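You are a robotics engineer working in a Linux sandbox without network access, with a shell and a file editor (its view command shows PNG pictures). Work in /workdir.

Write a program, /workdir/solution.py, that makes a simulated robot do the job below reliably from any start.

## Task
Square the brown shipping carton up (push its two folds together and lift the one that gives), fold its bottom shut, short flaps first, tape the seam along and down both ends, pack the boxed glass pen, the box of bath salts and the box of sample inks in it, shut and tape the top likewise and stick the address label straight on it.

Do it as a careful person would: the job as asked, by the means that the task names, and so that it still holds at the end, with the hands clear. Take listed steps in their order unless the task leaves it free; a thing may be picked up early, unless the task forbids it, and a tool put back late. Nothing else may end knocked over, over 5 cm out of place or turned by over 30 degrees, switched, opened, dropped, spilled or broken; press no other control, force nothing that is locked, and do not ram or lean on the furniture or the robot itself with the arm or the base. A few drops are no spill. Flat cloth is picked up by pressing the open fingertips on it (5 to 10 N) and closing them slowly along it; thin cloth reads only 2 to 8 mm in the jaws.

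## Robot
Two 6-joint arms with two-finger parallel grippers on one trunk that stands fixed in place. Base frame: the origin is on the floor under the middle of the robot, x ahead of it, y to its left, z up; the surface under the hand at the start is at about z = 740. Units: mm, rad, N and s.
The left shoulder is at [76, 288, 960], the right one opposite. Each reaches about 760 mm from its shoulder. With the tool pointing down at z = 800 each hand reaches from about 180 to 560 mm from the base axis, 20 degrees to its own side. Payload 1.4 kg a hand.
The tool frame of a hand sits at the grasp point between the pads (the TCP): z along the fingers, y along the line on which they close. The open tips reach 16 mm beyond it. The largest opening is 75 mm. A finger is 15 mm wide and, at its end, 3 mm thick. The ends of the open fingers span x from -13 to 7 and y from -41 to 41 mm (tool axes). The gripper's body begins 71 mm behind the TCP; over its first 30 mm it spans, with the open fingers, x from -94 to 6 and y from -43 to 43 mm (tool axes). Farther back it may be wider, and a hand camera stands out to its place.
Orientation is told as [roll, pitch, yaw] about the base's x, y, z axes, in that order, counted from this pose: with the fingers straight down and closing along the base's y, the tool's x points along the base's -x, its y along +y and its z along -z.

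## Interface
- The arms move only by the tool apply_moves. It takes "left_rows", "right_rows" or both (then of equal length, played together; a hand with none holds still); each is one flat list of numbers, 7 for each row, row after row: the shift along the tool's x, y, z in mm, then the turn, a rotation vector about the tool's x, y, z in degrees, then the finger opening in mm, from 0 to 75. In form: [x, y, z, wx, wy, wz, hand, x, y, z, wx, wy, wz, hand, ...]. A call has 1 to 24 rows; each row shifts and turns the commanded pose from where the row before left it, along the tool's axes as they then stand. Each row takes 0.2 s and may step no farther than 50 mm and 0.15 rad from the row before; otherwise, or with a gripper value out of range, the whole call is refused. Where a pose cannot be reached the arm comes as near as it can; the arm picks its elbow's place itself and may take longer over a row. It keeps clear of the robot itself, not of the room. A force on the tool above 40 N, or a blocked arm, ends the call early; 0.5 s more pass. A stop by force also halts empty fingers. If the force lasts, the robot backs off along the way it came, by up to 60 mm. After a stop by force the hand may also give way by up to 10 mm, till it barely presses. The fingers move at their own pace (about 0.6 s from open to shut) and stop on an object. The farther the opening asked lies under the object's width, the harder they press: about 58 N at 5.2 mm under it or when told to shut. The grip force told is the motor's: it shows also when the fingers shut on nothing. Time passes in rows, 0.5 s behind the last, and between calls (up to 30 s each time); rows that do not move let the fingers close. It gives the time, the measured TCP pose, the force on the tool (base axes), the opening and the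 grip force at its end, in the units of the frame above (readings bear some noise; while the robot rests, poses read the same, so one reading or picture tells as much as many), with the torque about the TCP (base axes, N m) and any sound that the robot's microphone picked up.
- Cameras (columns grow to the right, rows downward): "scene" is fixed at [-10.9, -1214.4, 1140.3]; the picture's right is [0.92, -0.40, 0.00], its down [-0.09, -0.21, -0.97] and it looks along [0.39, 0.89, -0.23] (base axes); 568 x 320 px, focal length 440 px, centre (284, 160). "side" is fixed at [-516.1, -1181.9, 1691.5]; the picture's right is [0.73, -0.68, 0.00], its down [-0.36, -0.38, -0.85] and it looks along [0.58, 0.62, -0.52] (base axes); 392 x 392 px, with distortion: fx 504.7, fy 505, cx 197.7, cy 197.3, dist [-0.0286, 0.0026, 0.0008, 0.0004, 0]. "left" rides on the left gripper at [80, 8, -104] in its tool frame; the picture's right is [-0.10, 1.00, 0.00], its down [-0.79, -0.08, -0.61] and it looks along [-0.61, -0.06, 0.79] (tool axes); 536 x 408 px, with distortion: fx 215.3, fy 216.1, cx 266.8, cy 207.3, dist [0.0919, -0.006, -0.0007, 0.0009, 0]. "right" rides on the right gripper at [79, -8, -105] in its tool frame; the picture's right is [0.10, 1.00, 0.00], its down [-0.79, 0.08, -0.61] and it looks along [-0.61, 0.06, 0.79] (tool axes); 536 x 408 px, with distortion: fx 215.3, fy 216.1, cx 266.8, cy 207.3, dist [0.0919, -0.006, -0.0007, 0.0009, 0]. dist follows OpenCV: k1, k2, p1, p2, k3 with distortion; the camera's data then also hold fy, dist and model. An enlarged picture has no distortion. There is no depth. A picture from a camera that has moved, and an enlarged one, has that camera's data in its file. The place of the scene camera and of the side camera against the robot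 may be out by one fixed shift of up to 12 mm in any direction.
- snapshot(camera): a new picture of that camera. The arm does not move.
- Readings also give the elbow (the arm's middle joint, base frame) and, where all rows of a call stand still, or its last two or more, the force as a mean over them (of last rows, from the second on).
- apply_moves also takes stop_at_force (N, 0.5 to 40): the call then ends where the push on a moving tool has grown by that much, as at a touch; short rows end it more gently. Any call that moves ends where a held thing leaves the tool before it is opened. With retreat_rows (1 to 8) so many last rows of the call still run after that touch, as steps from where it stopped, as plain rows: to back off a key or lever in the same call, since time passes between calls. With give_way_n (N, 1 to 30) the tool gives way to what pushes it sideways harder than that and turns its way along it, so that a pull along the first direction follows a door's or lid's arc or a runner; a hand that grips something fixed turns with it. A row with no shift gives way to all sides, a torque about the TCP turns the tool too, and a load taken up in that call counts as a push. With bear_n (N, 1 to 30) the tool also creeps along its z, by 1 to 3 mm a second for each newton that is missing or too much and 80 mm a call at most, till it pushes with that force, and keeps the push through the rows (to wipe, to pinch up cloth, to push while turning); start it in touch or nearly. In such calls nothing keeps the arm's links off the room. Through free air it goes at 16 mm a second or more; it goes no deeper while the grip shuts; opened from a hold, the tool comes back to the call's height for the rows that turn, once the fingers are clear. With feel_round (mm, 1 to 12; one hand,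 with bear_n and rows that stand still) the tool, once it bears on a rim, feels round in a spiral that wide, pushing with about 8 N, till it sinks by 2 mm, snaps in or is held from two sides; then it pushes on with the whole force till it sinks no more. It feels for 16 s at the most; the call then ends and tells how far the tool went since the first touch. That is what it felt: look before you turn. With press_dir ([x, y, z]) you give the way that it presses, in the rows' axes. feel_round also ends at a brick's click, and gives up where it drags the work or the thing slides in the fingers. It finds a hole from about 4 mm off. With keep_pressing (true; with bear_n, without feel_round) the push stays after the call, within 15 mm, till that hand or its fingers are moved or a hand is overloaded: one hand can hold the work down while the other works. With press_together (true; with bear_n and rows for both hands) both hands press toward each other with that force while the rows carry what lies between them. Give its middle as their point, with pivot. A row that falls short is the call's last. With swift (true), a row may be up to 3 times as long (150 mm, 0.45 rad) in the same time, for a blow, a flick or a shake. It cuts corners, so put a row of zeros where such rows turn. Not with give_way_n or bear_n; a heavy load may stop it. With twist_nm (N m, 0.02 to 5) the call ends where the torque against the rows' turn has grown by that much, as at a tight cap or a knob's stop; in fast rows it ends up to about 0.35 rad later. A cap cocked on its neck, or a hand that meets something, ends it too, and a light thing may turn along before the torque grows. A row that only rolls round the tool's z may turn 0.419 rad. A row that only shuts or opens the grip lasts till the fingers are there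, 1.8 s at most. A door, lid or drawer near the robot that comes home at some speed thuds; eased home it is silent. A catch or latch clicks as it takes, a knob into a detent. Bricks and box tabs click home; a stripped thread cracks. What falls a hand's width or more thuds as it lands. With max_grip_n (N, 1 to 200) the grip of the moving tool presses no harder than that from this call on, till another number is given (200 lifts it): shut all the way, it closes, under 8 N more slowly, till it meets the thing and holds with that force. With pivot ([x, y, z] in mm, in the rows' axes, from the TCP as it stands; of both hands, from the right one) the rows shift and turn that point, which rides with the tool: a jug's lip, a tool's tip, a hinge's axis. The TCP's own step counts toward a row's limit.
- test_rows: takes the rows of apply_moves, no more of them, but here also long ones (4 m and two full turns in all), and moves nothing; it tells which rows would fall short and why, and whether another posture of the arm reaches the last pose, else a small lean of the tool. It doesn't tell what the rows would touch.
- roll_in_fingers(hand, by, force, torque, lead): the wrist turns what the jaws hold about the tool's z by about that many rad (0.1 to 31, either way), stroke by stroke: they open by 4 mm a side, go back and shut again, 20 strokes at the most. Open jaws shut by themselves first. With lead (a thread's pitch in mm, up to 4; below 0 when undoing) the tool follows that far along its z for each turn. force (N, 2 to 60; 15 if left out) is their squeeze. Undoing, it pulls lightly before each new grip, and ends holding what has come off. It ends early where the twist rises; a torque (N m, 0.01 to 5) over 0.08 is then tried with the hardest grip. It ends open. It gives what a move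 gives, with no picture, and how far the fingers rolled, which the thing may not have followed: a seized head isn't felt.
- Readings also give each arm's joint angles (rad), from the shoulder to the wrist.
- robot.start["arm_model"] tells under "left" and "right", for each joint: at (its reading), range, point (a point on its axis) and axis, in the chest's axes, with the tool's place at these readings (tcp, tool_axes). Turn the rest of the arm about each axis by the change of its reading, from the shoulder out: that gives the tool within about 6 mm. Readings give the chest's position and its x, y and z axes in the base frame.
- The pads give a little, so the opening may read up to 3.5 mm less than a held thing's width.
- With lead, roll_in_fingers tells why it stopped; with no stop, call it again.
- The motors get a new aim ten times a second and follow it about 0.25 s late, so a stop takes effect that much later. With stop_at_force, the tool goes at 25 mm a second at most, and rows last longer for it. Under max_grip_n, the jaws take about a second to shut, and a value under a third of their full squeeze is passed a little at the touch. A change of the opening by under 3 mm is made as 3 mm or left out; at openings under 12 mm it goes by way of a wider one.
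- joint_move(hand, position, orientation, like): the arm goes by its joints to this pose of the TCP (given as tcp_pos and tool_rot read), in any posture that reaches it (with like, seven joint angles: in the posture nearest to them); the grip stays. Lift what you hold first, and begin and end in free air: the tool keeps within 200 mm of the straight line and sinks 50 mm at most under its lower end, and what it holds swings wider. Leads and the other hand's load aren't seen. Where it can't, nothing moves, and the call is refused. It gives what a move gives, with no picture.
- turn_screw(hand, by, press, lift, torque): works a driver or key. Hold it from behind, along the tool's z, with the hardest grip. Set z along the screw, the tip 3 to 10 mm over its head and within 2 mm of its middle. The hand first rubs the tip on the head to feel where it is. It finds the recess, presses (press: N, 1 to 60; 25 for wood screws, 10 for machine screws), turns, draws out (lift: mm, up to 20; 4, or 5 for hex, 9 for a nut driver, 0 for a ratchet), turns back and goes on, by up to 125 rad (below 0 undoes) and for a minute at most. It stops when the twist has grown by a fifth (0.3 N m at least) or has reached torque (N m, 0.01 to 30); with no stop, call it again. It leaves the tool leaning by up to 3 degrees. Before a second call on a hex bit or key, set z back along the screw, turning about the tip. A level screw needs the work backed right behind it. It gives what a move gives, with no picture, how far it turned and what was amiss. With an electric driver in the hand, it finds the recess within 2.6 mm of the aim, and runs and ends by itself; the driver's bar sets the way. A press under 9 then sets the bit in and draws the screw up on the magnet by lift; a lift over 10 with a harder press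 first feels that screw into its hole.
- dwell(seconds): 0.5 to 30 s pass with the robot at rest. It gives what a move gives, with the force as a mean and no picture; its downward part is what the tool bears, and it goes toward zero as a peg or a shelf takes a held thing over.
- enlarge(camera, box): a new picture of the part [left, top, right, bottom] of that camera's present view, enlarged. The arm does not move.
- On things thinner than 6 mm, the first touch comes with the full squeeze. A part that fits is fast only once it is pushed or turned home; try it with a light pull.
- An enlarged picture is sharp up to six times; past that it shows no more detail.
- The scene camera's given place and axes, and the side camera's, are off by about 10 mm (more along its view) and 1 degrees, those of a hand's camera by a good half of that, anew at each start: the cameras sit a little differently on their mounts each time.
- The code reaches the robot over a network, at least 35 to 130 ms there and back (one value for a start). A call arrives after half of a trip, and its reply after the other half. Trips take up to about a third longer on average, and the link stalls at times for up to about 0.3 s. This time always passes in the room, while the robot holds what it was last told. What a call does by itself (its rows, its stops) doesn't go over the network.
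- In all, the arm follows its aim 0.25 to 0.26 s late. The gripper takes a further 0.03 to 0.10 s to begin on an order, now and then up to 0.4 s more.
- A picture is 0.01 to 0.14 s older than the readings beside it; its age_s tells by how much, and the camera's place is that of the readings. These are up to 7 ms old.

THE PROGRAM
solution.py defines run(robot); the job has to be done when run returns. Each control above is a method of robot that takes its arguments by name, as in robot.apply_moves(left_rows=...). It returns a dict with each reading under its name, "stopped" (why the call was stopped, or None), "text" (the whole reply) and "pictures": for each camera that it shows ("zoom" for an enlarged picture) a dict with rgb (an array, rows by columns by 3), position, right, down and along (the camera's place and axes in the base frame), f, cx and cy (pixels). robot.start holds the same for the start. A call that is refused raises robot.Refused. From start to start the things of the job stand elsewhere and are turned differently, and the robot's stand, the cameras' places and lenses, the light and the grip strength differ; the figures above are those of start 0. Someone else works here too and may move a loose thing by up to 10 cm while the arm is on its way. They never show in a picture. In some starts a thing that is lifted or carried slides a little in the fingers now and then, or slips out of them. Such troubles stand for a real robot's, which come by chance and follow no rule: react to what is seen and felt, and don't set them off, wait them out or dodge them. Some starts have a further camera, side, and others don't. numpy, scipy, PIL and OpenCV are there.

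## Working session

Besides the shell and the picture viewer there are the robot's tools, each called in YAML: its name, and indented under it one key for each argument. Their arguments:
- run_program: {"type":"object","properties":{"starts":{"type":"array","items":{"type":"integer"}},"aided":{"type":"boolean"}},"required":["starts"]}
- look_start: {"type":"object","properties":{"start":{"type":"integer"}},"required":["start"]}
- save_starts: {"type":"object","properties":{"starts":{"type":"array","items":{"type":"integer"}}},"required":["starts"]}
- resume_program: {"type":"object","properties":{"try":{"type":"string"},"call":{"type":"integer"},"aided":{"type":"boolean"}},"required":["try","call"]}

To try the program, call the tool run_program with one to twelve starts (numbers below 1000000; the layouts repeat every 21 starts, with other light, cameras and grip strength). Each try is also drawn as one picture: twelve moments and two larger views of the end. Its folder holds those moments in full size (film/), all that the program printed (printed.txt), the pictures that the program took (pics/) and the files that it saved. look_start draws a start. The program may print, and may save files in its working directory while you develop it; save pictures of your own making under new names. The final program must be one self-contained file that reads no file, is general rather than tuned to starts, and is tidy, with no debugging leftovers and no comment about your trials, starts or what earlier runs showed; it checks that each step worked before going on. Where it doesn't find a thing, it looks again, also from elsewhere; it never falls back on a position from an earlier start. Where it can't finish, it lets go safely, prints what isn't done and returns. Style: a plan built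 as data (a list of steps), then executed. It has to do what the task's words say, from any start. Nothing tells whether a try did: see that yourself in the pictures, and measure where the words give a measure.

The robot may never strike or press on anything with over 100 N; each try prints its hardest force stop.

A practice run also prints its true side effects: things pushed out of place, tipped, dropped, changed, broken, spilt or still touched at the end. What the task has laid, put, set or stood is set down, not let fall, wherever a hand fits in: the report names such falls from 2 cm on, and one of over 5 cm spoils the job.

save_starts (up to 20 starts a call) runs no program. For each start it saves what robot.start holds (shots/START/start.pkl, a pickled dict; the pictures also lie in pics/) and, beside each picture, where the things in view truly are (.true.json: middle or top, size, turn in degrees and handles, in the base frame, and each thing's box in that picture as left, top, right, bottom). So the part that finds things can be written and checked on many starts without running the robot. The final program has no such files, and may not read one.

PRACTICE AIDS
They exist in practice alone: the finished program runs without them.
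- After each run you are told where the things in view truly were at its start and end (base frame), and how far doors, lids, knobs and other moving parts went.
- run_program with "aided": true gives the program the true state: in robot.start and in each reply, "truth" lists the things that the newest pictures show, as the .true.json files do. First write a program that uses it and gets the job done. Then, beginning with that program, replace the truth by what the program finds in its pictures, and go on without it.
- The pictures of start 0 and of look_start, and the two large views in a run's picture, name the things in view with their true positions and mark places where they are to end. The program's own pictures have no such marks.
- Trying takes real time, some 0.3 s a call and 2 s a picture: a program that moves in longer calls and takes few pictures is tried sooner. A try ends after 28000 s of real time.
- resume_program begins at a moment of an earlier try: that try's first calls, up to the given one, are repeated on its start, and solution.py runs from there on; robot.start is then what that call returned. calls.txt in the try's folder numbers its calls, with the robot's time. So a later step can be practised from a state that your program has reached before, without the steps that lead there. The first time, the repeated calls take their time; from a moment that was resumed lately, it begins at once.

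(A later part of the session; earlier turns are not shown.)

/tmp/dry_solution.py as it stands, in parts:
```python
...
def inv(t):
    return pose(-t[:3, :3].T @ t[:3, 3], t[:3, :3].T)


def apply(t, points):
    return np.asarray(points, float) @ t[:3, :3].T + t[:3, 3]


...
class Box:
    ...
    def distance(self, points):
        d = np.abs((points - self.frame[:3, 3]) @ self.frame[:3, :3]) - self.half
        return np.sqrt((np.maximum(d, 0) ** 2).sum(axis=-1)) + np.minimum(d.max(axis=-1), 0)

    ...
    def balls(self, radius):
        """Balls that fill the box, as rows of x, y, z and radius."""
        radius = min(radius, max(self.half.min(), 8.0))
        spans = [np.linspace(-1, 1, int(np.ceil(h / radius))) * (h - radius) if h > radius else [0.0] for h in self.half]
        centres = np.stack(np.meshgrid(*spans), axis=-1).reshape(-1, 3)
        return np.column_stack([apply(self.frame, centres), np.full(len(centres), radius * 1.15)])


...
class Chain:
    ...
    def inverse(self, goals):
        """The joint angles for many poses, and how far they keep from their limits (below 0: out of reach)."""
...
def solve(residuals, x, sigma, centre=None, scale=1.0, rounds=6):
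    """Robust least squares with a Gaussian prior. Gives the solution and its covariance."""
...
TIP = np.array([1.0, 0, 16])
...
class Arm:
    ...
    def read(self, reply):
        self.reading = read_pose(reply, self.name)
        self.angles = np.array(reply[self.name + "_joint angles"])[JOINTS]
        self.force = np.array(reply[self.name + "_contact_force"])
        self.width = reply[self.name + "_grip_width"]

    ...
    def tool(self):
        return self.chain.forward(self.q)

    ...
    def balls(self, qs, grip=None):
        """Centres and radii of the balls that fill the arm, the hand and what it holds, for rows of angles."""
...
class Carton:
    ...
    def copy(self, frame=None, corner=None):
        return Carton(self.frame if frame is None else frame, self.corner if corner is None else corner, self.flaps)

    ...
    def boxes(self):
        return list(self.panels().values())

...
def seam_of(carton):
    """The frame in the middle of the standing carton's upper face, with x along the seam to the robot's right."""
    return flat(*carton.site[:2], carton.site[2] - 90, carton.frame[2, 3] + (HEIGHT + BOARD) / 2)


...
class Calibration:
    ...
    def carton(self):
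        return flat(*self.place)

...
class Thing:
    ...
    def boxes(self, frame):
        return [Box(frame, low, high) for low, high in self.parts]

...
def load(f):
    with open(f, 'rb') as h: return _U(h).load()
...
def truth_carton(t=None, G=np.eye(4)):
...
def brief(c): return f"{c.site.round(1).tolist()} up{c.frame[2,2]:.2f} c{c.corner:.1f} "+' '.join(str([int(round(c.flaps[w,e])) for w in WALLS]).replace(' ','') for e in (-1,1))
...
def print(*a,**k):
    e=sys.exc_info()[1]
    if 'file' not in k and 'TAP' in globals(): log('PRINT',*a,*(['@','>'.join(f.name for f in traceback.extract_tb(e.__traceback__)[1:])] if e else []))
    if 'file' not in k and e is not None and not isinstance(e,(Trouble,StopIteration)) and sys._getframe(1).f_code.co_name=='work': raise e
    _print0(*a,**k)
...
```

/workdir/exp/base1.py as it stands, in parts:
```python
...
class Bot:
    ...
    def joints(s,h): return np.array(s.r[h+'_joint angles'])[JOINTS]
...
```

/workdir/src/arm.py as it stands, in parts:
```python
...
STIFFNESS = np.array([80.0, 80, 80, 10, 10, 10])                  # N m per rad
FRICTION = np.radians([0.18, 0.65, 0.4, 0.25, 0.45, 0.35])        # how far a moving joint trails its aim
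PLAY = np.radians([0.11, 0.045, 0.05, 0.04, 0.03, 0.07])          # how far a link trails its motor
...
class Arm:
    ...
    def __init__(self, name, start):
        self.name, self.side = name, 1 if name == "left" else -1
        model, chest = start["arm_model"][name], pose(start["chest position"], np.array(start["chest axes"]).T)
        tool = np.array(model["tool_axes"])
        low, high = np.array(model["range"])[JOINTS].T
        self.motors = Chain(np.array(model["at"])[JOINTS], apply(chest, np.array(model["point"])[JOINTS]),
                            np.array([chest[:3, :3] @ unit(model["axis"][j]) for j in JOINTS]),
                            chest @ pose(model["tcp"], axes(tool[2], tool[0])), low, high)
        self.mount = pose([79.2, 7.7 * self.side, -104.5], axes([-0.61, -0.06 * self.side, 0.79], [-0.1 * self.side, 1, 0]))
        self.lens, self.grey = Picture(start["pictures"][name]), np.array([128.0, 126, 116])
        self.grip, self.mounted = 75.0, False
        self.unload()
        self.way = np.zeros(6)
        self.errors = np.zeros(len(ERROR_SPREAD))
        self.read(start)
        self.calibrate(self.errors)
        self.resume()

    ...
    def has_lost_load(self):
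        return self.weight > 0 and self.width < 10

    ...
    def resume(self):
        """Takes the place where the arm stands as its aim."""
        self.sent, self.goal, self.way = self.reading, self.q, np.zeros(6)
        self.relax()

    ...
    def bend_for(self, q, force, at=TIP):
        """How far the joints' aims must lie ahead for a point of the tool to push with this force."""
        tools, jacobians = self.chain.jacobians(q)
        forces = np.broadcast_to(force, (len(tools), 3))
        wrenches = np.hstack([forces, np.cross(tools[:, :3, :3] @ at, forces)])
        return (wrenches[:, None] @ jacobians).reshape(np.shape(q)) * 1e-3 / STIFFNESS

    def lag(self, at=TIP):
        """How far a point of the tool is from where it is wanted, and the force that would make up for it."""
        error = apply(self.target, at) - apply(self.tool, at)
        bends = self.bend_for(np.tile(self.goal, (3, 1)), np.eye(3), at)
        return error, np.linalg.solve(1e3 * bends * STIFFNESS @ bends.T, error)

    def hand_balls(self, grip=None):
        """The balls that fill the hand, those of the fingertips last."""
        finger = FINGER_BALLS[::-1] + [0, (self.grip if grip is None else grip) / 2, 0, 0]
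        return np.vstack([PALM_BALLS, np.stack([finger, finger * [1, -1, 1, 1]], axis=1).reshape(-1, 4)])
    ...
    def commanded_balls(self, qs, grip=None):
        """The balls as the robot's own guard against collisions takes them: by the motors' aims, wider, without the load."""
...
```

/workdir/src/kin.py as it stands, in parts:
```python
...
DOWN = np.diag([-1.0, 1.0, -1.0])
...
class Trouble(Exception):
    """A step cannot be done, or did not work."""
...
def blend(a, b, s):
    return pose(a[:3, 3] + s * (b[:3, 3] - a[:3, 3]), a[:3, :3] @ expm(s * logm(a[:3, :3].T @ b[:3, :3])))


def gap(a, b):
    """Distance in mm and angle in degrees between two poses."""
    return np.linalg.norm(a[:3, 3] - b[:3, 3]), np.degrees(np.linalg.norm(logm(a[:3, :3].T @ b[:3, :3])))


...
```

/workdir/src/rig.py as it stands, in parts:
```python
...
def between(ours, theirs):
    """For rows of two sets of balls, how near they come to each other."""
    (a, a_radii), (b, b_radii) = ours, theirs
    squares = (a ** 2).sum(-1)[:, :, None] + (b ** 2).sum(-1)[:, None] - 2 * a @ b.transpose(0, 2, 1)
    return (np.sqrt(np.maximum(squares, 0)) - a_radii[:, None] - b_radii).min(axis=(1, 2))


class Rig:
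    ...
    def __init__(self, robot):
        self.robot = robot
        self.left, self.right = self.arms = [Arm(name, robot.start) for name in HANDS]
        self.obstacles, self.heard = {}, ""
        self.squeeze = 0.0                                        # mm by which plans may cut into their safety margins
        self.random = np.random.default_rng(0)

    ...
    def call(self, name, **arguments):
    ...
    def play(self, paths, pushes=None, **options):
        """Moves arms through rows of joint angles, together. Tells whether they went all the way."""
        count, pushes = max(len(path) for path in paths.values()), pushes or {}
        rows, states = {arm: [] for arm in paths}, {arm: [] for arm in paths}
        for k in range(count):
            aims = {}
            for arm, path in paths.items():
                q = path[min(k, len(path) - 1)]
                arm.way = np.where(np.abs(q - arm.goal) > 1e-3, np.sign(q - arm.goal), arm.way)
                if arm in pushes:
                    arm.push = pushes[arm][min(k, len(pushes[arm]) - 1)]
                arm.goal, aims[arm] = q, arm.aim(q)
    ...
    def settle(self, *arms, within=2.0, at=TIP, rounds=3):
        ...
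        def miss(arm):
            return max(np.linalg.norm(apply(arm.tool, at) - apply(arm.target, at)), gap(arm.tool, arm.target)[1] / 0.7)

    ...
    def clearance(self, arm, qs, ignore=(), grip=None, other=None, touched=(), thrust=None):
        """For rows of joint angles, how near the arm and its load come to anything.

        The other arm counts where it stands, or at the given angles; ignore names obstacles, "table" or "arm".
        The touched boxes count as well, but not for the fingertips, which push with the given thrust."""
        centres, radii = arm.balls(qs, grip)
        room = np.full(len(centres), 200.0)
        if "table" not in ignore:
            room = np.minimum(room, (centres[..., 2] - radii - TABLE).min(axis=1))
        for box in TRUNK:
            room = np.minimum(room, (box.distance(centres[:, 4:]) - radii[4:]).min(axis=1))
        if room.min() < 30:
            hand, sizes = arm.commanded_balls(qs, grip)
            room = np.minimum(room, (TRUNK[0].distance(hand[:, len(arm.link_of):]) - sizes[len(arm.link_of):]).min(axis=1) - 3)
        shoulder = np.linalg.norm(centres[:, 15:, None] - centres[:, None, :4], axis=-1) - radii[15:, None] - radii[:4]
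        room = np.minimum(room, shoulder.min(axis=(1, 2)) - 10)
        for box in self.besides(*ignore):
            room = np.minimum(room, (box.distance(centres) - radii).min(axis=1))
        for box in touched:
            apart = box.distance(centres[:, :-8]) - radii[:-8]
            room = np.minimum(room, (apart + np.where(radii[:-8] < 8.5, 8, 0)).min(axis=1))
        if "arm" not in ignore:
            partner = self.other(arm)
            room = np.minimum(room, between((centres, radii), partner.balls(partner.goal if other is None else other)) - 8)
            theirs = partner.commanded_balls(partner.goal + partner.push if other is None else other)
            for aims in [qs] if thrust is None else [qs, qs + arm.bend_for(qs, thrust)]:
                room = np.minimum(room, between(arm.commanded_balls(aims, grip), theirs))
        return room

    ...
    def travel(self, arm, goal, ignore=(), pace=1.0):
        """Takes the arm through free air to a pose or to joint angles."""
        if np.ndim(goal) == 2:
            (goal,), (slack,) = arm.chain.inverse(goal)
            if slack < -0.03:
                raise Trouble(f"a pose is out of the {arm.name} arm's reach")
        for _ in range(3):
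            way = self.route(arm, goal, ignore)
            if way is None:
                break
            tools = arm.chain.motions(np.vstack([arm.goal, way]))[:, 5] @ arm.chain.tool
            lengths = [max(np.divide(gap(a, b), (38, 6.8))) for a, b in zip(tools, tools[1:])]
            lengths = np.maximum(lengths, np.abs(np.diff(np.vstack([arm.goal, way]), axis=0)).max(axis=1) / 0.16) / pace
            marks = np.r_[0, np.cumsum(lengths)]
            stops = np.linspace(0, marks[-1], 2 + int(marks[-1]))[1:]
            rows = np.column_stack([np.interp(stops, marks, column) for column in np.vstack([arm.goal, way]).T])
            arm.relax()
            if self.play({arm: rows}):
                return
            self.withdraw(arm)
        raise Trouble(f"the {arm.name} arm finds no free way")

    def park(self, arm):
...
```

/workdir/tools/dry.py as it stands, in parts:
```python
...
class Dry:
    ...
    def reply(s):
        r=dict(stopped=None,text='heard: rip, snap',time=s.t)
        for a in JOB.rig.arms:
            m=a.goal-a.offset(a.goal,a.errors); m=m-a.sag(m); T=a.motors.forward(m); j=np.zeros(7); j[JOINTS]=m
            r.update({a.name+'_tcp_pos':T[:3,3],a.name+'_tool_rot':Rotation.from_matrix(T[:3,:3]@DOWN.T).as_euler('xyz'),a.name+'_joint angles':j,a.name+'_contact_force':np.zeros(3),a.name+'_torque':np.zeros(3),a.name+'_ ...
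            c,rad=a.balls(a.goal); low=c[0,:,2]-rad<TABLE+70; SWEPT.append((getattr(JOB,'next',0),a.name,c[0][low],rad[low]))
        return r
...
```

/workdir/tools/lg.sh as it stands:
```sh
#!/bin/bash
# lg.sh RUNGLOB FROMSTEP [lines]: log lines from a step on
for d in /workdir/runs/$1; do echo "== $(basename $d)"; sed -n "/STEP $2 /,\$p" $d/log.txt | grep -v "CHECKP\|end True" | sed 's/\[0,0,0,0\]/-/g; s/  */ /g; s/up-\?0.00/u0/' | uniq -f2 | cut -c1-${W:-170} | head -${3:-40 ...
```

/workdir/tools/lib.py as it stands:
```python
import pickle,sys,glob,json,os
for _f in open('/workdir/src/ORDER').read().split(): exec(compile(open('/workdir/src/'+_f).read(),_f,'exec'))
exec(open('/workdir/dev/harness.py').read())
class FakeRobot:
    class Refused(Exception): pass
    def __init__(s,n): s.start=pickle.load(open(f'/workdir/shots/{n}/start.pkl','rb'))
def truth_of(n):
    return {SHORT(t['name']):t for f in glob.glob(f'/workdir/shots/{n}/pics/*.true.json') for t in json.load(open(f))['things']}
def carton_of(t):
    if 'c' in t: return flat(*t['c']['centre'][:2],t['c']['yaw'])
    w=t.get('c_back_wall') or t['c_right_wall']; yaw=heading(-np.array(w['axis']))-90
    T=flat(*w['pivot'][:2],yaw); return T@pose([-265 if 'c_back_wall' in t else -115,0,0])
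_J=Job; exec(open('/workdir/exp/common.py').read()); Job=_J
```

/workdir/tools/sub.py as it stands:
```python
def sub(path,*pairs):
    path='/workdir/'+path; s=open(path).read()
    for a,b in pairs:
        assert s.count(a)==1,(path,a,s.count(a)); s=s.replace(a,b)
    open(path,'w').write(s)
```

```bash
cd /workdir && W=260 tools/lg.sh '076_start5' 12 62 | grep "roller\|heard\|PRINT\|taped\|braced" | sed 's/|.*//' | cut -c1-170 | head -48; W=260 tools/lg.sh '076_start7' 19 60 | grep "roller\|heard" | sed 's/|.*//' | cut -c1-170 | head -12
```

```text
370 629s . roller [138.5, -52.0, 90.0, 0.0, 0.0] [145.1, 6.4, -44.1] l[-3.5 4.2 -5.9] r[ 3.7 -0.3 9. ] 
375 634s . roller [130.5, -52.0, 90.0, 0.0, 0.0] [133.0, 1.6, -48.7] l[-2.2 3.2 -5. ] r[ 2.5 -1.1 3.4] 
376 636s >> ['heard: rip']
376 636s . roller [130.5, -44.0, 90.0, -5.0, 0.0] [124.9, -0.6, -47.4] l[-2.2 3.2 -5. ] r[-0.7 1.7 -4.3] 
377 638s >> ['heard: rip']
377 638s . roller [130.5, -10.0, 90.0, -5.0, 0.0] [125.3, -1.6, -13.3] l[-2.2 3.2 -5. ] r[-0.2 1.2 -4.4] 
378 639s . roller [130.5, -4.0, 90.0, -5.0, 0.0] [125.4, -1.2, -8.4] l[-2.2 3.2 -5. ] r[-0.1 1.2 -5.5] 
379 640s . roller [130.5, 0.0, 90.0, -5.0, 0.0] [125.6, -1.1, -3.7] l[-2.5 3.6 -5.8] r[-0.1 1.2 -4.7] 
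380 641s . roller [130.5, 4.0, 90.0, -5.0, 0.0] [126.0, -1.2, 0.3] l[-2.5 3.6 -5.8] r[ 0.1 0.9 -4.8] 
381 642s >> ['heard: rip']
381 642s . roller [130.5, 8.0, 90.0, -5.0, 0.0] [120.8, 0.2, 8.6] l[-2.5 3.6 -5.8] r[-0.7 2.7 -1. ] 
382 643s . roller [130.5, 12.0, 90.0, -5.0, 0.0] [109.3, 1.0, 16.7] l[-2.4 3.4 -5.6] r[-4.6 8.2 2. ] 
383 645s >> ['heard: rip, rip']
383 645s . roller [50.0, 12.0, 70.0, 0.0, -6.0] [57.7, -3.7, 14.7] l[-2.4 3.4 -5.6] r[ 1.9 -6.2 2.3] 
386 655s >> ['heard: rip, rip, rip, rip']
386 655s . roller [-100.0, 12.0, 40.0, 0.0, -6.0] [-89.8, -6.8, 12.6] l[1.2 1.6 0.6] r[ 2.9 -7.3 -2.6] 
394 664s . braced l[-3.7 3.6 -6.2] r[ 2.4 -6.7 -2.7] 
395 665s . roller [-110.0, 12.0, 40.0, 0.0, -4.5] [-100.9, -5.3, 13.8] l[-3.3 4. -6.2] r[ 3.1 -6.9 -0.3] 
396 666s >> ['heard: rip']
396 666s . roller [-116.0, 12.0, 40.0, 0.0, -4.5] [-105.5, -5.7, 13.3] l[-3.3 4. -6.2] r[ 3.3 -7.7 -1.3] 
397 667s . roller [-121.0, 12.0, 40.0, 0.0, -4.5] [-110.9, -5.7, 13.3] l[-3.3 4. -6.2] r[ 3.1 -7.2 -1.4] 
398 668s . roller [-126.0, 12.0, 40.0, 0.0, -4.5] [-116.2, -5.3, 13.3] l[-3.3 4. -6.2] r[ 3. -6.7 -1.7] 
399 669s . roller [-131.0, 12.0, 40.0, 0.0, -4.5] [-119.7, -5.6, 13.1] l[-3.3 4. -6.2] r[ 3.5 -7.7 -2.2] 
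400 670s . roller [-136.0, 12.0, 40.0, 0.0, -4.5] [-121.6, -8.6, 13.6] l[-3.3 4. -6.2] r[ 5.1 -11.6 -1.3] 
401 672s . roller [-130.5, -16.0, 40.0, 5.0, 0.0] [-83.8, -22.4, 13.2] l[-3.7 3.6 -6.2] r[ 14.2 -27.8 9.9] 
402 674s >> ['heard: snap']
402 674s . roller [-130.5, -16.0, 40.0, 6.5, 0.0] [-72.3, -31.3, 13.5] l[-3.7 3.6 -6.2] r[ 17.3 -36. 4.3] 
403 677s . roller [-130.5, -16.0, 40.0, 8.0, 0.0] [-62.2, -40.3, 14.2] l[-3.7 3.6 -6.2] r[ 20. -44. -0.3] 
403 677s PRINT tape the bottom: the tape does not stick @ tape>tape>stick
430 718s taped False
786 1252s . roller [138.5, -52.0, 90.0, 0.0, 0.0] [144.0, 7.2, -41.3] l[-5. 7.5 -4.1] r[ 3.9 1.5 11.9] 
791 1257s . roller [130.5, -52.0, 90.0, 0.0, 0.0] [130.2, -2.7, -56.4] l[-5.6 4.7 -2.8] r[ 0.2 -2.7 -5. ] 
792 1259s >> ['heard: rip, snap, rip']
792 1259s . roller [130.5, -44.0, 90.0, -5.0, 0.0] [124.7, -3.5, -50.1] l[-5.6 4.7 -2.8] r[-2.6 0.8 -7. ] 
793 1261s >> ['heard: rip']
793 1261s . roller [130.5, -10.0, 90.0, -5.0, 0.0] [124.5, -2.1, -15.7] l[-5.6 4.7 -2.8] r[-0.7 1.4 -6.9] 
794 1262s >> ['heard: rip']
794 1262s . roller [130.5, -4.0, 90.0, -5.0, 0.0] [124.7, -2.3, -10.9] l[-5.6 4.7 -2.8] r[-1.6 1.3 -7.9] 
795 1263s . roller [130.5, 0.0, 90.0, -5.0, 0.0] [124.7, -2.3, -7.8] l[-5.6 4.7 -2.8] r[-1.3 1.2 -8.9] 
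796 1264s . roller [130.5, 4.0, 90.0, -5.0, 0.0] [125.1, -2.0, -3.4] l[-5.6 4.7 -2.8] r[-1.1 1.2 -8.4] 
797 1265s . roller [130.5, 8.0, 90.0, -5.0, 0.0] [125.0, -2.1, 0.4] l[-5.6 4.7 -2.8] r[-1.1 1.2 -8.6] 
798 1266s >> ['heard: rip']
```

```bash
cd /workdir && for r in 074_start3 075_start3 076_start7; do echo $r; grep -h " roller " runs/$r/log.txt | sed 's/ l\[.*//; s/ \. roller//; s/\.0\b//g' | awk '{ $2=""; print }' | grep -v "^[0-9]*  \[13[08].5" | cut -c1-70 | paste - - | head -24; done
```

```text
074_start3
075_start3
346  [50, 12, 70, 0, -6] [56.5, -1.6, 13.2]	349  [-100, 12, 40, 0, -6] [-93.2, -5.2, 13.2]
358  [-110, 12, 40, 0, -4.5] [-103.4, -5, 12.5]	359  [-116, 12, 40, 0, -4.5] [-110.7, -4.3, 13.6]
360  [-121, 12, 40, 0, -4.5] [-114.1, -5.2, 13.3]	361  [-126, 12, 40, 0, -4.5] [-132.4, -4.6, -1.6]
362  [-130.5, -16, 40, 5, 0] [-129.2, -1.3, -14.8]	363  [-130.5, -48, 40, 5, 0] [-129.2, -2.4, -47.4]
364  [-130.5, -48, 46, 3, 0] [-130.4, 0.1, -45.8]	365  [-132.4, -48, 52, 3, 0] [-131.9, 0.1, -44.9]
366  [-140.4, -48, 52, 0, 0] [-140.2, -0.7, -49.4]	746  [50, 12, 70, 0, -6] [58.9, -2.2, 14.8]
749  [-100, 12, 40, 0, -6] [-87.4, -9.9, 13.7]	758  [-110, 12, 40, 0, -4.5] [-98.5, -9.7, 13.7]
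759  [-116, 12, 40, 0, -4.5] [-105.3, -8.4, 14.2]	760  [-121, 12, 40, 0, -4.5] [-109.9, -8.5, 14.5]
761  [-126, 12, 40, 0, -4.5] [-115, -7.8, 14.5]	762  [-131, 12, 40, 0, -4.5] [-131.6, -7.9, 5.2]
763  [-136, 12, 40, 0, -4.5] [-135.9, -12.3, -6.8]	764  [-130.5, -16, 40, 5, 0] [-131.3, -2.5, -14.5]
765  [-130.5, -48, 40, 5, 0] [-131.1, -2.9, -46]	766  [-130.5, -48, 46, 3, 0] [-131.7, -1.1, -46.1]
767  [-132.4, -48, 52, 3, 0] [-132.7, -1.2, -44.4]	768  [-140.4, -48, 52, 0, 0] [-139.7, -3.6, -47.5]
076_start7
391  [50, 12, 70, 0, -6] [59.4, -4.1, 13]	799  [50, 12, 70, 0, -6] [60.8, -0.8, 13.8]
802  [-100, 12, 40, 0, -6] [-86.2, -7, 12.1]	
```

```bash
cd /workdir && W=200 tools/lg.sh '076_start5' 18 26 | cut -c1-175; sed -n '734,750p' runs/076_start5/trace.txt | cut -c1-200
```

```text
== 076_start5
733 1172s STEP 18 fold the long flaps of the top
739 1187s . arrived l[0.8 0.1 0.2] r[-0.7 -0.7 -1.3] | [435.2, -161.6, 5.7] up1.00 c87.4 [90,90,90,90] [0,91,0,90]
743 1193s . pushed l[-0.3 -0.2 0.1] r[-0.6 -0.6 -1. ] | [435.1, -161.6, 5.9] up1.00 c87.4 [90,90,90,90] [0,91,0,90]
749 1205s seen None cpu2
749 1205s true [351.2, -135.5, -15.3] up1.00 c87.4 [90,90,90,90] [1,91,0,90] BAD
756 1220s . arrived l[-0. 0.1 -0.3] r[ 0.9 -1.1 -0.5] | [351.3, -135.5, -15.3] up1.00 c87.4 [90,90,90,90] [1,91,0,90]
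763 1232s . pushed l[-1.3 -0.1 -0.8] r[ 0.1 -0.9 -0. ] | [331.7, -225.0, 0.3] up1.00 c87.4 [90,90,90,90] [1,91,0,89]
768 1239s seen [332.2, -224.4, 0.3] up1.00 c86.9 [90,90,90,90] [0,91,-2,89] cpu2
768 1239s true [331.7, -225.1, 0.3] up1.00 c87.4 [90,90,90,90] [1,91,0,89] 
774 1250s . arrived l[0.6 0.6 0. ] r[ 0.5 -0. -0.6] | [331.7, -225.1, 0.3] up1.00 c87.4 [90,90,90,90] [1,91,0,89]
779 1260s . pushed l[ 0.6 1. -0.8] r[ 0.2 -1.4 0.4] | [346.6, -221.7, 9.7] up1.00 c87.4 [90,90,90,90] [1,91,0,89]
785 1271s seen [349.9, -221.5, 10.0] up1.00 c87.1 [90,90,90,90] [1,91,1,89] cpu1
785 1271s true [346.8, -221.8, 9.8] up1.00 c87.4 [90,90,90,90] [1,91,0,89] 
791 1282s . arrived l[ 0.8 -0.4 -0.1] r[-0.6 1.1 0.2] | [346.8, -221.8, 9.8] up1.00 c87.4 [90,90,90,90] [1,91,0,89]
796 1291s . pushed l[ 1. 1.5 -4.8] r[0.4 0.1 1.8] | [347.2, -221.9, 10.0] up1.00 c87.4 [90,90,90,90] [1,91,0,89]
801 1300s seen [350.1, -220.9, 10.3] up1.00 c87.5 [90,90,90,90] [1,91,1,89] cpu1
801 1300s true [347.2, -221.9, 9.9] up1.00 c87.4 [90,90,90,90] [1,91,0,89] 
807 1313s . arrived l[-0.3 0.5 0.6] r[-0.3 0.6 0.3] | [347.2, -221.9, 9.9] up1.00 c87.4 [90,90,90,90] [1,91,0,89]
812 1322s . pushed l[-1. 2.9 -4.4] r[-0.2 -0.4 1. ] | [346.0, -220.3, 10.8] up1.00 c87.4 [90,90,90,90] [1,91,0,89]
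813 1323s PRINT fold the long flaps of the top: the carton does not come to where the hands can work on it @ fold_long_flaps>arrange
820 1334s seen [348.8, -220.5, 11.5] up1.00 c87.0 [90,90,90,90] [1,91,0,89] cpu1
820 1334s true [346.0, -220.3, 10.8] up1.00 c87.4 [90,90,90,90] [1,91,0,89] 
826 1346s . arrived l[-2. -0.9 0.7] r[ 1.7 -0.5 2. ] | [346.0, -220.3, 10.8] up1.00 c87.4 [90,90,90,90] [1,91,0,89]
831 1355s . pushed l[-0.6 2.8 -5.4] r[ 2.4 -0.6 1.8] | [346.1, -219.5, 11.3] up1.00 c87.4 [90,90,90,90] [1,91,0,89]
836 1362s seen [349.3, -220.3, 12.0] up1.00 c87.3 [90,90,90,90] [1,91,1,89] cpu1
836 1362s true [346.0, -219.5, 11.3] up1.00 c87.4 [90,90,90,90] [1,91,0,89] 
734 1175s +1.2 push>go_to>fingers | l [395 -81 951] e[ 0.1 -2.7 -3.5] 0.4d L0.0 F[ 4 -3  0] w0 | r [ 405 -161  971] e[ 0.5  1.  -1.4] 0.5d L0.0 F[ 1 -1 -3] w0 
735 1180s +2.6 go_to>gather>travel | r [ 510 -293  812] e[ 1.9  2.1 -0.3] 0.6d L0.0 F[-1  2  1] w0 
736 1185s +2.6 go_to>gather>travel | l [368 -29 812] e[-1.  -1.5 -0.3] 0.2d L0.0 F[-2  1  4] w0 
737 1186s +0.5 push>go_to>settle | l [368 -29 812] e[-1.2 -1.  -0.7] 0.3d L0.4 F[-4  1  2] w0 | r [ 507 -294  812] e[-0.5  1.  -0.1] 0.5d L0.5 F[ 2 -1 -1] w0 
738 1186s +0.5 push>go_to>settle | l [370 -27 813] e[0.8 0.1 0.2] 0.1d L0.5 F[ 0 -1  2] w0 
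739 1187s +0.5 push>go_to>settle | r [ 507 -296  811] e[-0.7 -0.7 -1.3] 0.5d L0.5 F[ 0  0 -1] w0 
740 0s +0.9 _note>_look_saved>look | l [370 -27 813] e[0.8 0.1 0.2] 0.1d L0.5 F[ 0 -1  2] w0 
741 0s +0.8 _note>_look_saved>look | r [ 507 -296  811] e[-0.7 -0.7 -1.3] 0.5d L0.5 F[ 0  0 -1] w0 
742 1192s +3.5 arrange>push>straight | l [ 318 -107  810] e[ 2.   0.9 -2.2] 0.6d L0.5 F[ 0  1 -1] w0 | r [ 557 -224  817] e[ 3.2 -3.   4.3] 0.9d L0.5 F[ 8 -5 -3] w0 
743 1193s +0.6 arrange>push>settle | l [ 315 -109  813] e[-0.3 -0.2  0.1] 0.4d L0.6 F[ 4 -4 -6] w0 | r [ 553 -222  811] e[-0.6 -0.6 -1. ] 0.2d L1.3 F[ 3 -2  2] w0 
744 1194s +1.1 arrange>push>straight | l [302 -94 812] e[-0.5 -0.8 -0.2] 0.5d L0.6 F[ 4 -2 -1] w0 | r [ 565 -235  812] e[-1.5  1.4 -0.7] 0.5d L1.3 F[-3  2  0] w0 
745 1198s +2.1 _>watch>travel | l [359 -85 932] e[-0.6 -3.   0.8] 0.2d L0.0 F[-2  5  0] w0 
746 0s +0.7 watch>_look_saved>look | l [359 -85 932] e[-0.6 -3.   0.8] 0.2d L0.0 F[-2  5  0] w0 
747 1204s +5.0 _>watch>travel | r [ 399 -189  943] e[16.3  8.4 -9.6] 13.3d L0.0 F[6 1 1] w0 
748 1205s +0.5 _>watch>travel | r [ 384 -196  953] e[1.3 0.8 0.7] 0.0d L0.0 F[5 2 2] w0 
749 0s +0.7 watch>_look_saved>look | r [ 384 -196  953] e[1.3 0.8 0.7] 0.0d L0.0 F[5 2 2] w0 
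750 1208s +1.6 push>go_to>fingers | l [358 -84 930] e[-0.7 -1.9 -1.4] 0.4d L0.0 F[0 1 0] w0 | r [ 384 -196  953] e[1.3 0.8 0.7] 0.0d L0.0 F[4 1 0] w0 
```

```bash
cd /workdir && sed -n '843,856p;961,967p' runs/076_start7/trace.txt | cut -c1-150; ls runs/076_start7/looks | tr '\n' ' ' | tail -c 500; cat tools/looks.py; python3 tools/looks.py 076_start7 842 849 855 962
```

```text
843 1338s +1.1 take>go_to>fingers | l [551 -54 863] e[ 2.5 -0.1 -3.9] 0.4d L0.0 F[-5  6  0] w14 
844 1344s +3.1 go_to>gather>travel | l [601 -37 904] e[ 54.2 -20.6  73.3] 74.9d L0.0 F[ 4 -3 -1] w14 
845 1347s +1.8 go_to>gather>travel | l [547 -12 823] e[ 0.2  4.1 -7. ] 1.4d L0.0 F[-3  2  2] w14 
846 1348s +0.6 take>go_to>settle | l [546 -17 829] e[-0.5 -0.6 -1.9] 0.2d L0.8 F[ 2 -2 -2] w14 
847 1348s +0.6 take>go_to>settle | l [547 -16 829] e[-0.  -0.1 -1.3] 0.1d L0.7 F[ 3  0 -4] w14 
848 1349s +0.5 take>go_to>settle | l [547 -17 831] e[-0.3 -1.1  0.5] 0.3d L0.7 F[ 1  0 -3] w14 
849 0s +0.7 _note>_look_saved>look | l [547 -17 831] e[-0.3 -1.1  0.5] 0.3d L0.7 F[ 1  0 -3] w14 
850 0s +0.7 _note>_look_saved>look | r [ 274 -383  962] e[ -0.4  10.2 -26.4] 3.9d L0.0 F[ 1 -2  1] w42 
851 1351s +1.0 stick_label>take>straight | l [576 -35 824] e[ 1.9 -2.9  8.7] 1.4d L0.7 F[-5  2  3] w14 
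852 1352s +0.7 stick_label>take>settle | l [576 -35 824] e[ 2.4 -2.9  8.7] 1.3d L0.5 F[-2  2  4] w14 
853 1353s +0.9 stick_label>take>fingers | l [577 -35 824] e[ 2.6 -2.4  8.9] 1.2d L0.7 F[1 1 2] w0 
854 1356s +1.7 stick_label>take>straight | l [557 -35 891] e[ 3.3 -2.4  5.9] 0.9d L0.7 F[ 4 -2 -2] w0 
855 0s +0.7 _note>_look_saved>look | l [557 -35 891] e[ 3.3 -2.4  5.9] 0.9d L0.7 F[ 4 -2 -2] w0 
856 0s +0.9 _note>_look_saved>look | r [ 274 -383  962] e[ -0.4  10.2 -26.4] 3.9d L0.0 F[1 0 1] w42 
961 1488s +0.4 take>go_to>settle | l [548 -13 823] e[-0.8  0.2 -1. ] 0.3d L0.7 F[ 2 -1 -3] w14 
962 0s +0.7 _note>_look_saved>look | l [548 -13 823] e[-0.8  0.2 -1. ] 0.3d L0.7 F[ 2 -1 -3] w14 
963 0s +0.6 _note>_look_saved>look | r [ 274 -383  963] e[  0.1   9.2 -25.5] 3.6d L0.0 F[ 0 -1 -2] w0 
964 1489s +1.0 stick_label>take>straight | l [577 -37 828] e[ 2.2 -1.  12.7] 1.9d L0.7 F[-4  3  3] w14 
965 1490s +0.8 stick_label>take>settle | l [578 -37 829] e[ 3.4 -1.9 13.6] 2.2d L0.7 F[-3  2  2] w14 
966 1491s +0.7 stick_label>take>fingers | l [576 -37 824] e[ 2.1 -1.9  8.6] 1.1d L0.7 F[-1  0  1] w0 
967 1494s +1.6 stick_label>take>straight | l [554 -37 883] e[-0.1 -1.1 -1.7] 0.2d L0.7 F[ 2 -1 -3] w0 
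.pkl 0975.pkl 0976.pkl 0979.pkl 0980.pkl 0986.pkl 0987.pkl 0991.pkl 0992.pkl 1001.pkl 1002.pkl 1015.pkl 1016.pkl 1020.pkl 1021.pkl 1034.pkl 1035.pkl 1037.pkl 1039.pkl 1041.pkl 1043.pkl 1045.pkl 1047.pkl 1049.pkl 1051.pkl 1053.pkl 1055.pkl 1057.pkl 1060.pkl 1061.pkl 1066.pkl 1067.pkl 1072.pkl 1073.pkl 1079.pkl 1080.pkl 1086.pkl 1087.pkl 1092.pkl 1093.pkl 1097.pkl 1098.pkl 1107.pkl 1108.pkl 1121.pkl 1122.pkl 1128.pkl 1129.pkl 1142.pkl 1143.pkl 1145.pkl 1147.pkl 1149.pkl 1151.pkl 1153.pkl 1155.pkl # looks.py RUN n1 n2 ... : sheet of saved looks -> /tmp/m.png
import sys
exec(open('/workdir/tools/lib.py').read())
d=glob.glob('/workdir/runs/'+sys.argv[1])[0]; ns=[int(a) for a in sys.argv[2:]]
sheet([load(f'{d}/looks/{n:04d}.pkl').rgb.astype(np.uint8) for n in ns],min(len(ns),int(os.environ.get('C',2))))
```

View /tmp/m.png

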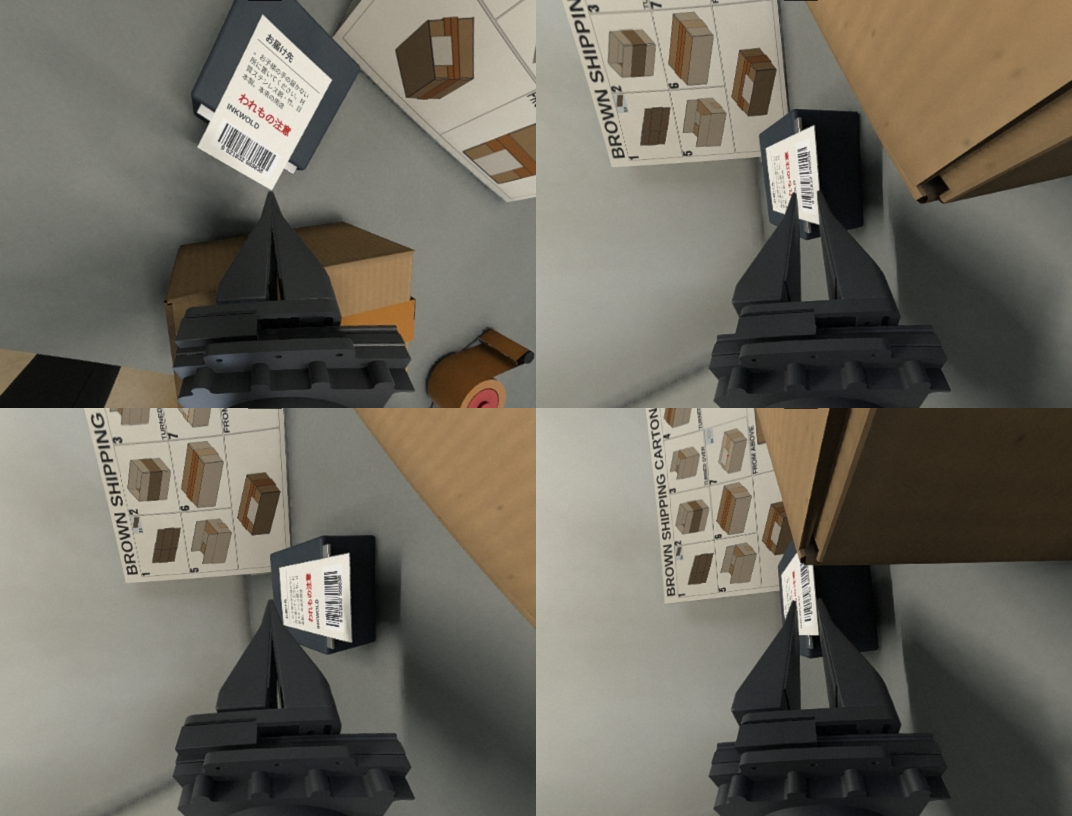

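```bash
cd /workdir && cat tools/ck.py | head -30; cat > /tmp/a.py <<'E'
exec(open('/workdir/tools/lib.py').read())
d=load(sorted(glob.glob('/workdir/runs/076_start7/ck_*_s20.pkl'))[0]); j=d['job']; L=j.rig.left
for n,tip in ((849,[576,-35,824]),(962,[577,-37,828])):
    p=load(f'/workdir/runs/076_start7/looks/{n:04d}.pkl'); T=p.tool.copy(); T[:3,3]+=np.array(tip)-apply(T,TIP)
    c=truth_carton({**d['truth'],**p.truth},j.G); q=L.chain.inverse(T)[0]; cs,r=L.balls(q,14)
    D=np.min([b.distance(cs[0])-r for b in c.boxes()],axis=0); k=np.argsort(D)[:5]
    print(brief(c) if 'brief' in globals() else c.site,c.misfit,'tool z',T[:3,2].round(2).tolist(),'x',T[:3,0].round(2).tolist())
    for i in k: print('  ',i,round(D[i],1),apply(inv(T),cs[0,i]),r[i],apply(inv(seam_of(c)),cs[0,i]))
print(j.label.frame[:3,3],j.sites,j.hands.carton.site)
E
python3 /tmp/a.py
```

```text
exec(open('/workdir/tools/lib.py').read())
import os
def ck(N): 
    j=load(max(f for f in glob.glob('/workdir/runs/*/ck_*_s3.pkl') if int(f.split('_start')[1].split('/')[0])%21==N))['job']
    j.rig.squeeze=0.0; j.stands={}; j.landings={}; j.slants={}; j.attempt=0
    for a in j.rig.arms: a.calibrate(a.errors)
    return j
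def plan_view(j,extra=(),scale=.6):
    im=np.full((int(1000*scale),int(1500*scale),3),255,np.uint8); P=lambda p:np.round(np.column_stack([(650-p[:,1]),(1050-p[:,0])])*scale).astype(np.int32)
    cv2.polylines(im,[P(apply(j.sight.table,np.array([[0,0,0],[700,0,0],[700,1300,0],[0,1300,0.]])))],True,(0,0,0))
    for k,bs in list(j.rig.obstacles.items())+list(extra):
        for b in bs: cv2.polylines(im,[cv2.convexHull(P(b.corners()))],True,(200,0,0) if k in j.goods else (0,0,200) if k in j.rig.obstacles else (0,160,0))
    for y in (288,-288): cv2.circle(im,tuple(P(np.array([[76,y,0]]))[0].tolist()),8,(0,0,0)); cv2.circle(im,tuple(P(np.array([[76,y,0]]))[0].tolist()),int(500*scale),(200,200,200))
    return im
[ 447.8 -166.3   34.6] 0.6401609176825787 tool z [0.77, -0.46, -0.44] x [-0.39, -0.89, 0.24]
   28 22.4 [  84.   -0. -110.] 22.0 [-95.8  63.9  44.3]
   27 31.8 [  52.   -0. -115.] 9.0 [-116.2   88.4   38.9]
   26 40.0 [  28.   -0. -119.] 9.0 [-131.7  106.8   35. ]
   23 44.9 [-10.  27. -86.] 18.0 [-131.5  139.4  -11.9]
   25 55.3 [   5.   -0. -123.] 9.0 [-146.7  124.3   31.3]
[ 453.5 -157.8   31. ] 0.5939143194478902 tool z [0.73, -0.63, -0.26] x [-0.59, -0.77, 0.22]
   28 6.4 [  84.   -0. -110.] 22.0 [-125.9   55.3   25. ]
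   27 24.8 [  52.   -0. -115.] 9.0 [-142.    82.9   19.2]
   26 39.8 [  28.   -0. -119.] 9.0 [-154.2  103.4   14.9]
   23 48.6 [-10.  27. -86.] 18.0 [-142.2  139.6  -27.6]
   22 54.6 [-10.  -0. -86.] 18.0 [-137.6  147.7   -2.2]
[616.4 -28.4 815. ] {1: array([ 450, -165,    3]), -1: array([ 430, -170,    3]), 0: array([ 395., -215.,    3.])} [ 451.5 -168.8   34.1]
```

```bash
cd /workdir && cp -r src src_old_077
python3 - <<'E'
exec(open('/workdir/tools/sub.py').read())
sub('src/arm.py',
("np.radians([0.18, 0.65, 0.4, 0.25, 0.45, 0.35])        #","np.radians([0.24, 0.65, 0.5, 0.4, 0.48, 0.4])          #"),
("""        self.grip, self.mounted = 75.0, False
""","""        self.grip, self.mounted = 75.0, False
        self.adrift = False                                       # whether the robot's commanded pose may differ from the one sent
"""),
('''    def lag(self, at=TIP):
        """How far a point of the tool is from where it is wanted, and the force that would make up for it."""
        error = apply(self.target, at) - apply(self.tool, at)
        bends = self.bend_for(np.tile(self.goal, (3, 1)), np.eye(3), at)
        return error, np.linalg.solve(1e3 * bends * STIFFNESS @ bends.T, error)
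''','''    def lag(self, at=TIP):
        """How far a point of the tool is from where it is wanted."""
        return apply(self.target, at) - apply(self.tool, at)

    def force_for(self, shift):
        """The force that shifts the fingertips so far against the give of the joints."""
        bends = self.bend_for(np.tile(self.goal, (3, 1)), np.eye(3))
        return np.linalg.solve(1e3 * bends * STIFFNESS @ bends.T, shift)
'''))
sub('src/rig.py',
("""        self.random = np""","""        self.wariness = 0.0                                       # mm that the robot's guard has wanted between the arms beyond them
        self.random = np"""),
("{arm: [] for arm in paths}, {arm: [] for arm in paths}","{arm: [] for arm in paths}, {arm: [(arm.sent, arm.goal, arm.push)] for arm in paths}"),
('''            short = dict(re.findall(r"(left|right) hand out of reach\\D*(\\d+)", reply["text"]))
            if reply["stopped"] or short:
                for arm in paths:
                    if reply["stopped"] or arm.name in short:
                        arm.resume()
                    else:
                        arm.sent, arm.goal, arm.push = states[arm][done + min(map(int, short.values())) - 1]
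            if any(arm.has_lost_load() for arm in paths):
                raise Trouble("a hand has lost what it held")
            if reply["stopped"] or short:
                return False
        return True
''','''            cut_short = reply["stopped"] or "out of reach" in reply["text"]
            if cut_short:
                self.take_stock(reply, {arm: states[arm][done:] for arm in paths})
            if any(arm.has_lost_load() for arm in paths):
                raise Trouble("a hand has lost what it held")
            if cut_short:
                return False
        return True

    def take_stock(self, reply, states):
        """Works out what the arms are commanded to after a call that has ended early. The states are those between its rows."""
        shortfalls = re.findall(r"(left|right) hand out of reach\\D*(\\d+).*?short by ([\\d.]+) mm and ([\\d.]+) rad", reply["text"])
        self.wariness += 6 * ("other arm" in reply["text"])
        for arm in states:
            arm.resume()
            arm.adrift = True
            for hand, row, distance, angle in () if reply["stopped"] else sorted(shortfalls, key=lambda fall: fall[0] == arm.name)[-1:]:
                (before, _, _), (after, _, _) = states[arm][int(row) - 1:int(row) + 1]
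                missing = np.dot([float(distance), np.degrees(float(angle))], [1, 5]) / (np.dot(gap(before, after), [1, 5]) + 1e-6)
                arm.sent = blend(after, before, min(missing, 1) * (hand == arm.name))

    def align(self, arm):
        """In free air, commands the arm's pose outright, so that the steps of further rows start from a known one."""
        angles = Rotation.from_matrix(arm.sent[:3, :3] @ DOWN.T).as_euler("xyz")
        with suppress(Trouble):
            self.call("joint_move", hand=arm.name, position=arm.sent[:3, 3].tolist(), orientation=angles.tolist(), like=np.insert(arm.angles, 2, 0).tolist())
            arm.adrift = False
'''),
("max(np.linalg.norm(apply(arm.tool, at) - apply(arm.target, at)), gap","max(np.linalg.norm(arm.lag(at)), gap"),
("partner.commanded_balls(partner.goal + partner.push if other is None else other)","partner.commanded_balls((partner.goal if other is None else other) + partner.push)"),
("between(arm.commanded_balls(aims, grip), theirs))","between(arm.commanded_balls(aims, grip), theirs) - self.wariness)"),
("""            if self.play({arm: rows}):
                return
""","""            if self.play({arm: rows}):
                if arm.adrift:
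                    self.align(arm)
                return
"""))
E
sed -n 1,22p src/kin.py; grep -n "^def line" -A8 src/kin.py; grep -n "^def blend" -A6 src/kin.py; grep -n "^def gap" -A5 src/kin.py;  grep -n "^def first" -A7 src/kin.py; grep -h "out of reach" runs/0[4-7]*/printed.txt runs/*/log.txt | grep -v "short by" | head -3 | cut -c1-300
```

```text
import re
from collections import namedtuple
from contextlib import contextmanager
from functools import cached_property, partial
from itertools import product

import cv2
import numpy as np
from scipy.ndimage import gaussian_filter1d, map_coordinates
from scipy.spatial.transform import Rotation

# ----------------------------------------------------------------------------------------------------------------------
# Geometry
# ----------------------------------------------------------------------------------------------------------------------

TABLE = 740.0
DOWN = np.diag([-1.0, 1.0, -1.0])
X, Y, Z = np.eye(3)
SIGNS = np.mgrid[-1:2:2, -1:2:2, -1:2:2].reshape(3, -1).T
BOX_EDGES = np.array([[corner, corner | bit] for bit in (4, 2, 1) for corner in range(8) if not corner & bit])


144:def line(poses, step=25.0, degrees=6.0):
145-    """Poses in small steps along the straight lines through the given ones, without the first."""
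146-    result = []
147-    for a, b in zip(poses, poses[1:]):
148-        distance, angle = gap(a, b)
149-        n = int(max(1, np.ceil(distance / step), np.ceil(angle / degrees)))
150-        result += [blend(a, b, (k + 1) / n) for k in range(n)]
151-    return result
152-
135:def blend(a, b, s):
136-    return pose(a[:3, 3] + s * (b[:3, 3] - a[:3, 3]), a[:3, :3] @ expm(s * logm(a[:3, :3].T @ b[:3, :3])))
137-
138-
139-def gap(a, b):
140-    """Distance in mm and angle in degrees between two poses."""
141-    return np.linalg.norm(a[:3, 3] - b[:3, 3]), np.degrees(np.linalg.norm(logm(a[:3, :3].T @ b[:3, :3])))
139:def gap(a, b):
140-    """Distance in mm and angle in degrees between two poses."""
141-    return np.linalg.norm(a[:3, 3] - b[:3, 3]), np.degrees(np.linalg.norm(logm(a[:3, :3].T @ b[:3, :3])))
142-
143-
144-def line(poses, step=25.0, degrees=6.0):
27:def first(results, what):
28-    """The first of these results that is not None."""
29-    for result in results:
30-        if result is not None:
31-            return result
32-    raise Trouble(what)
33-
34-
```

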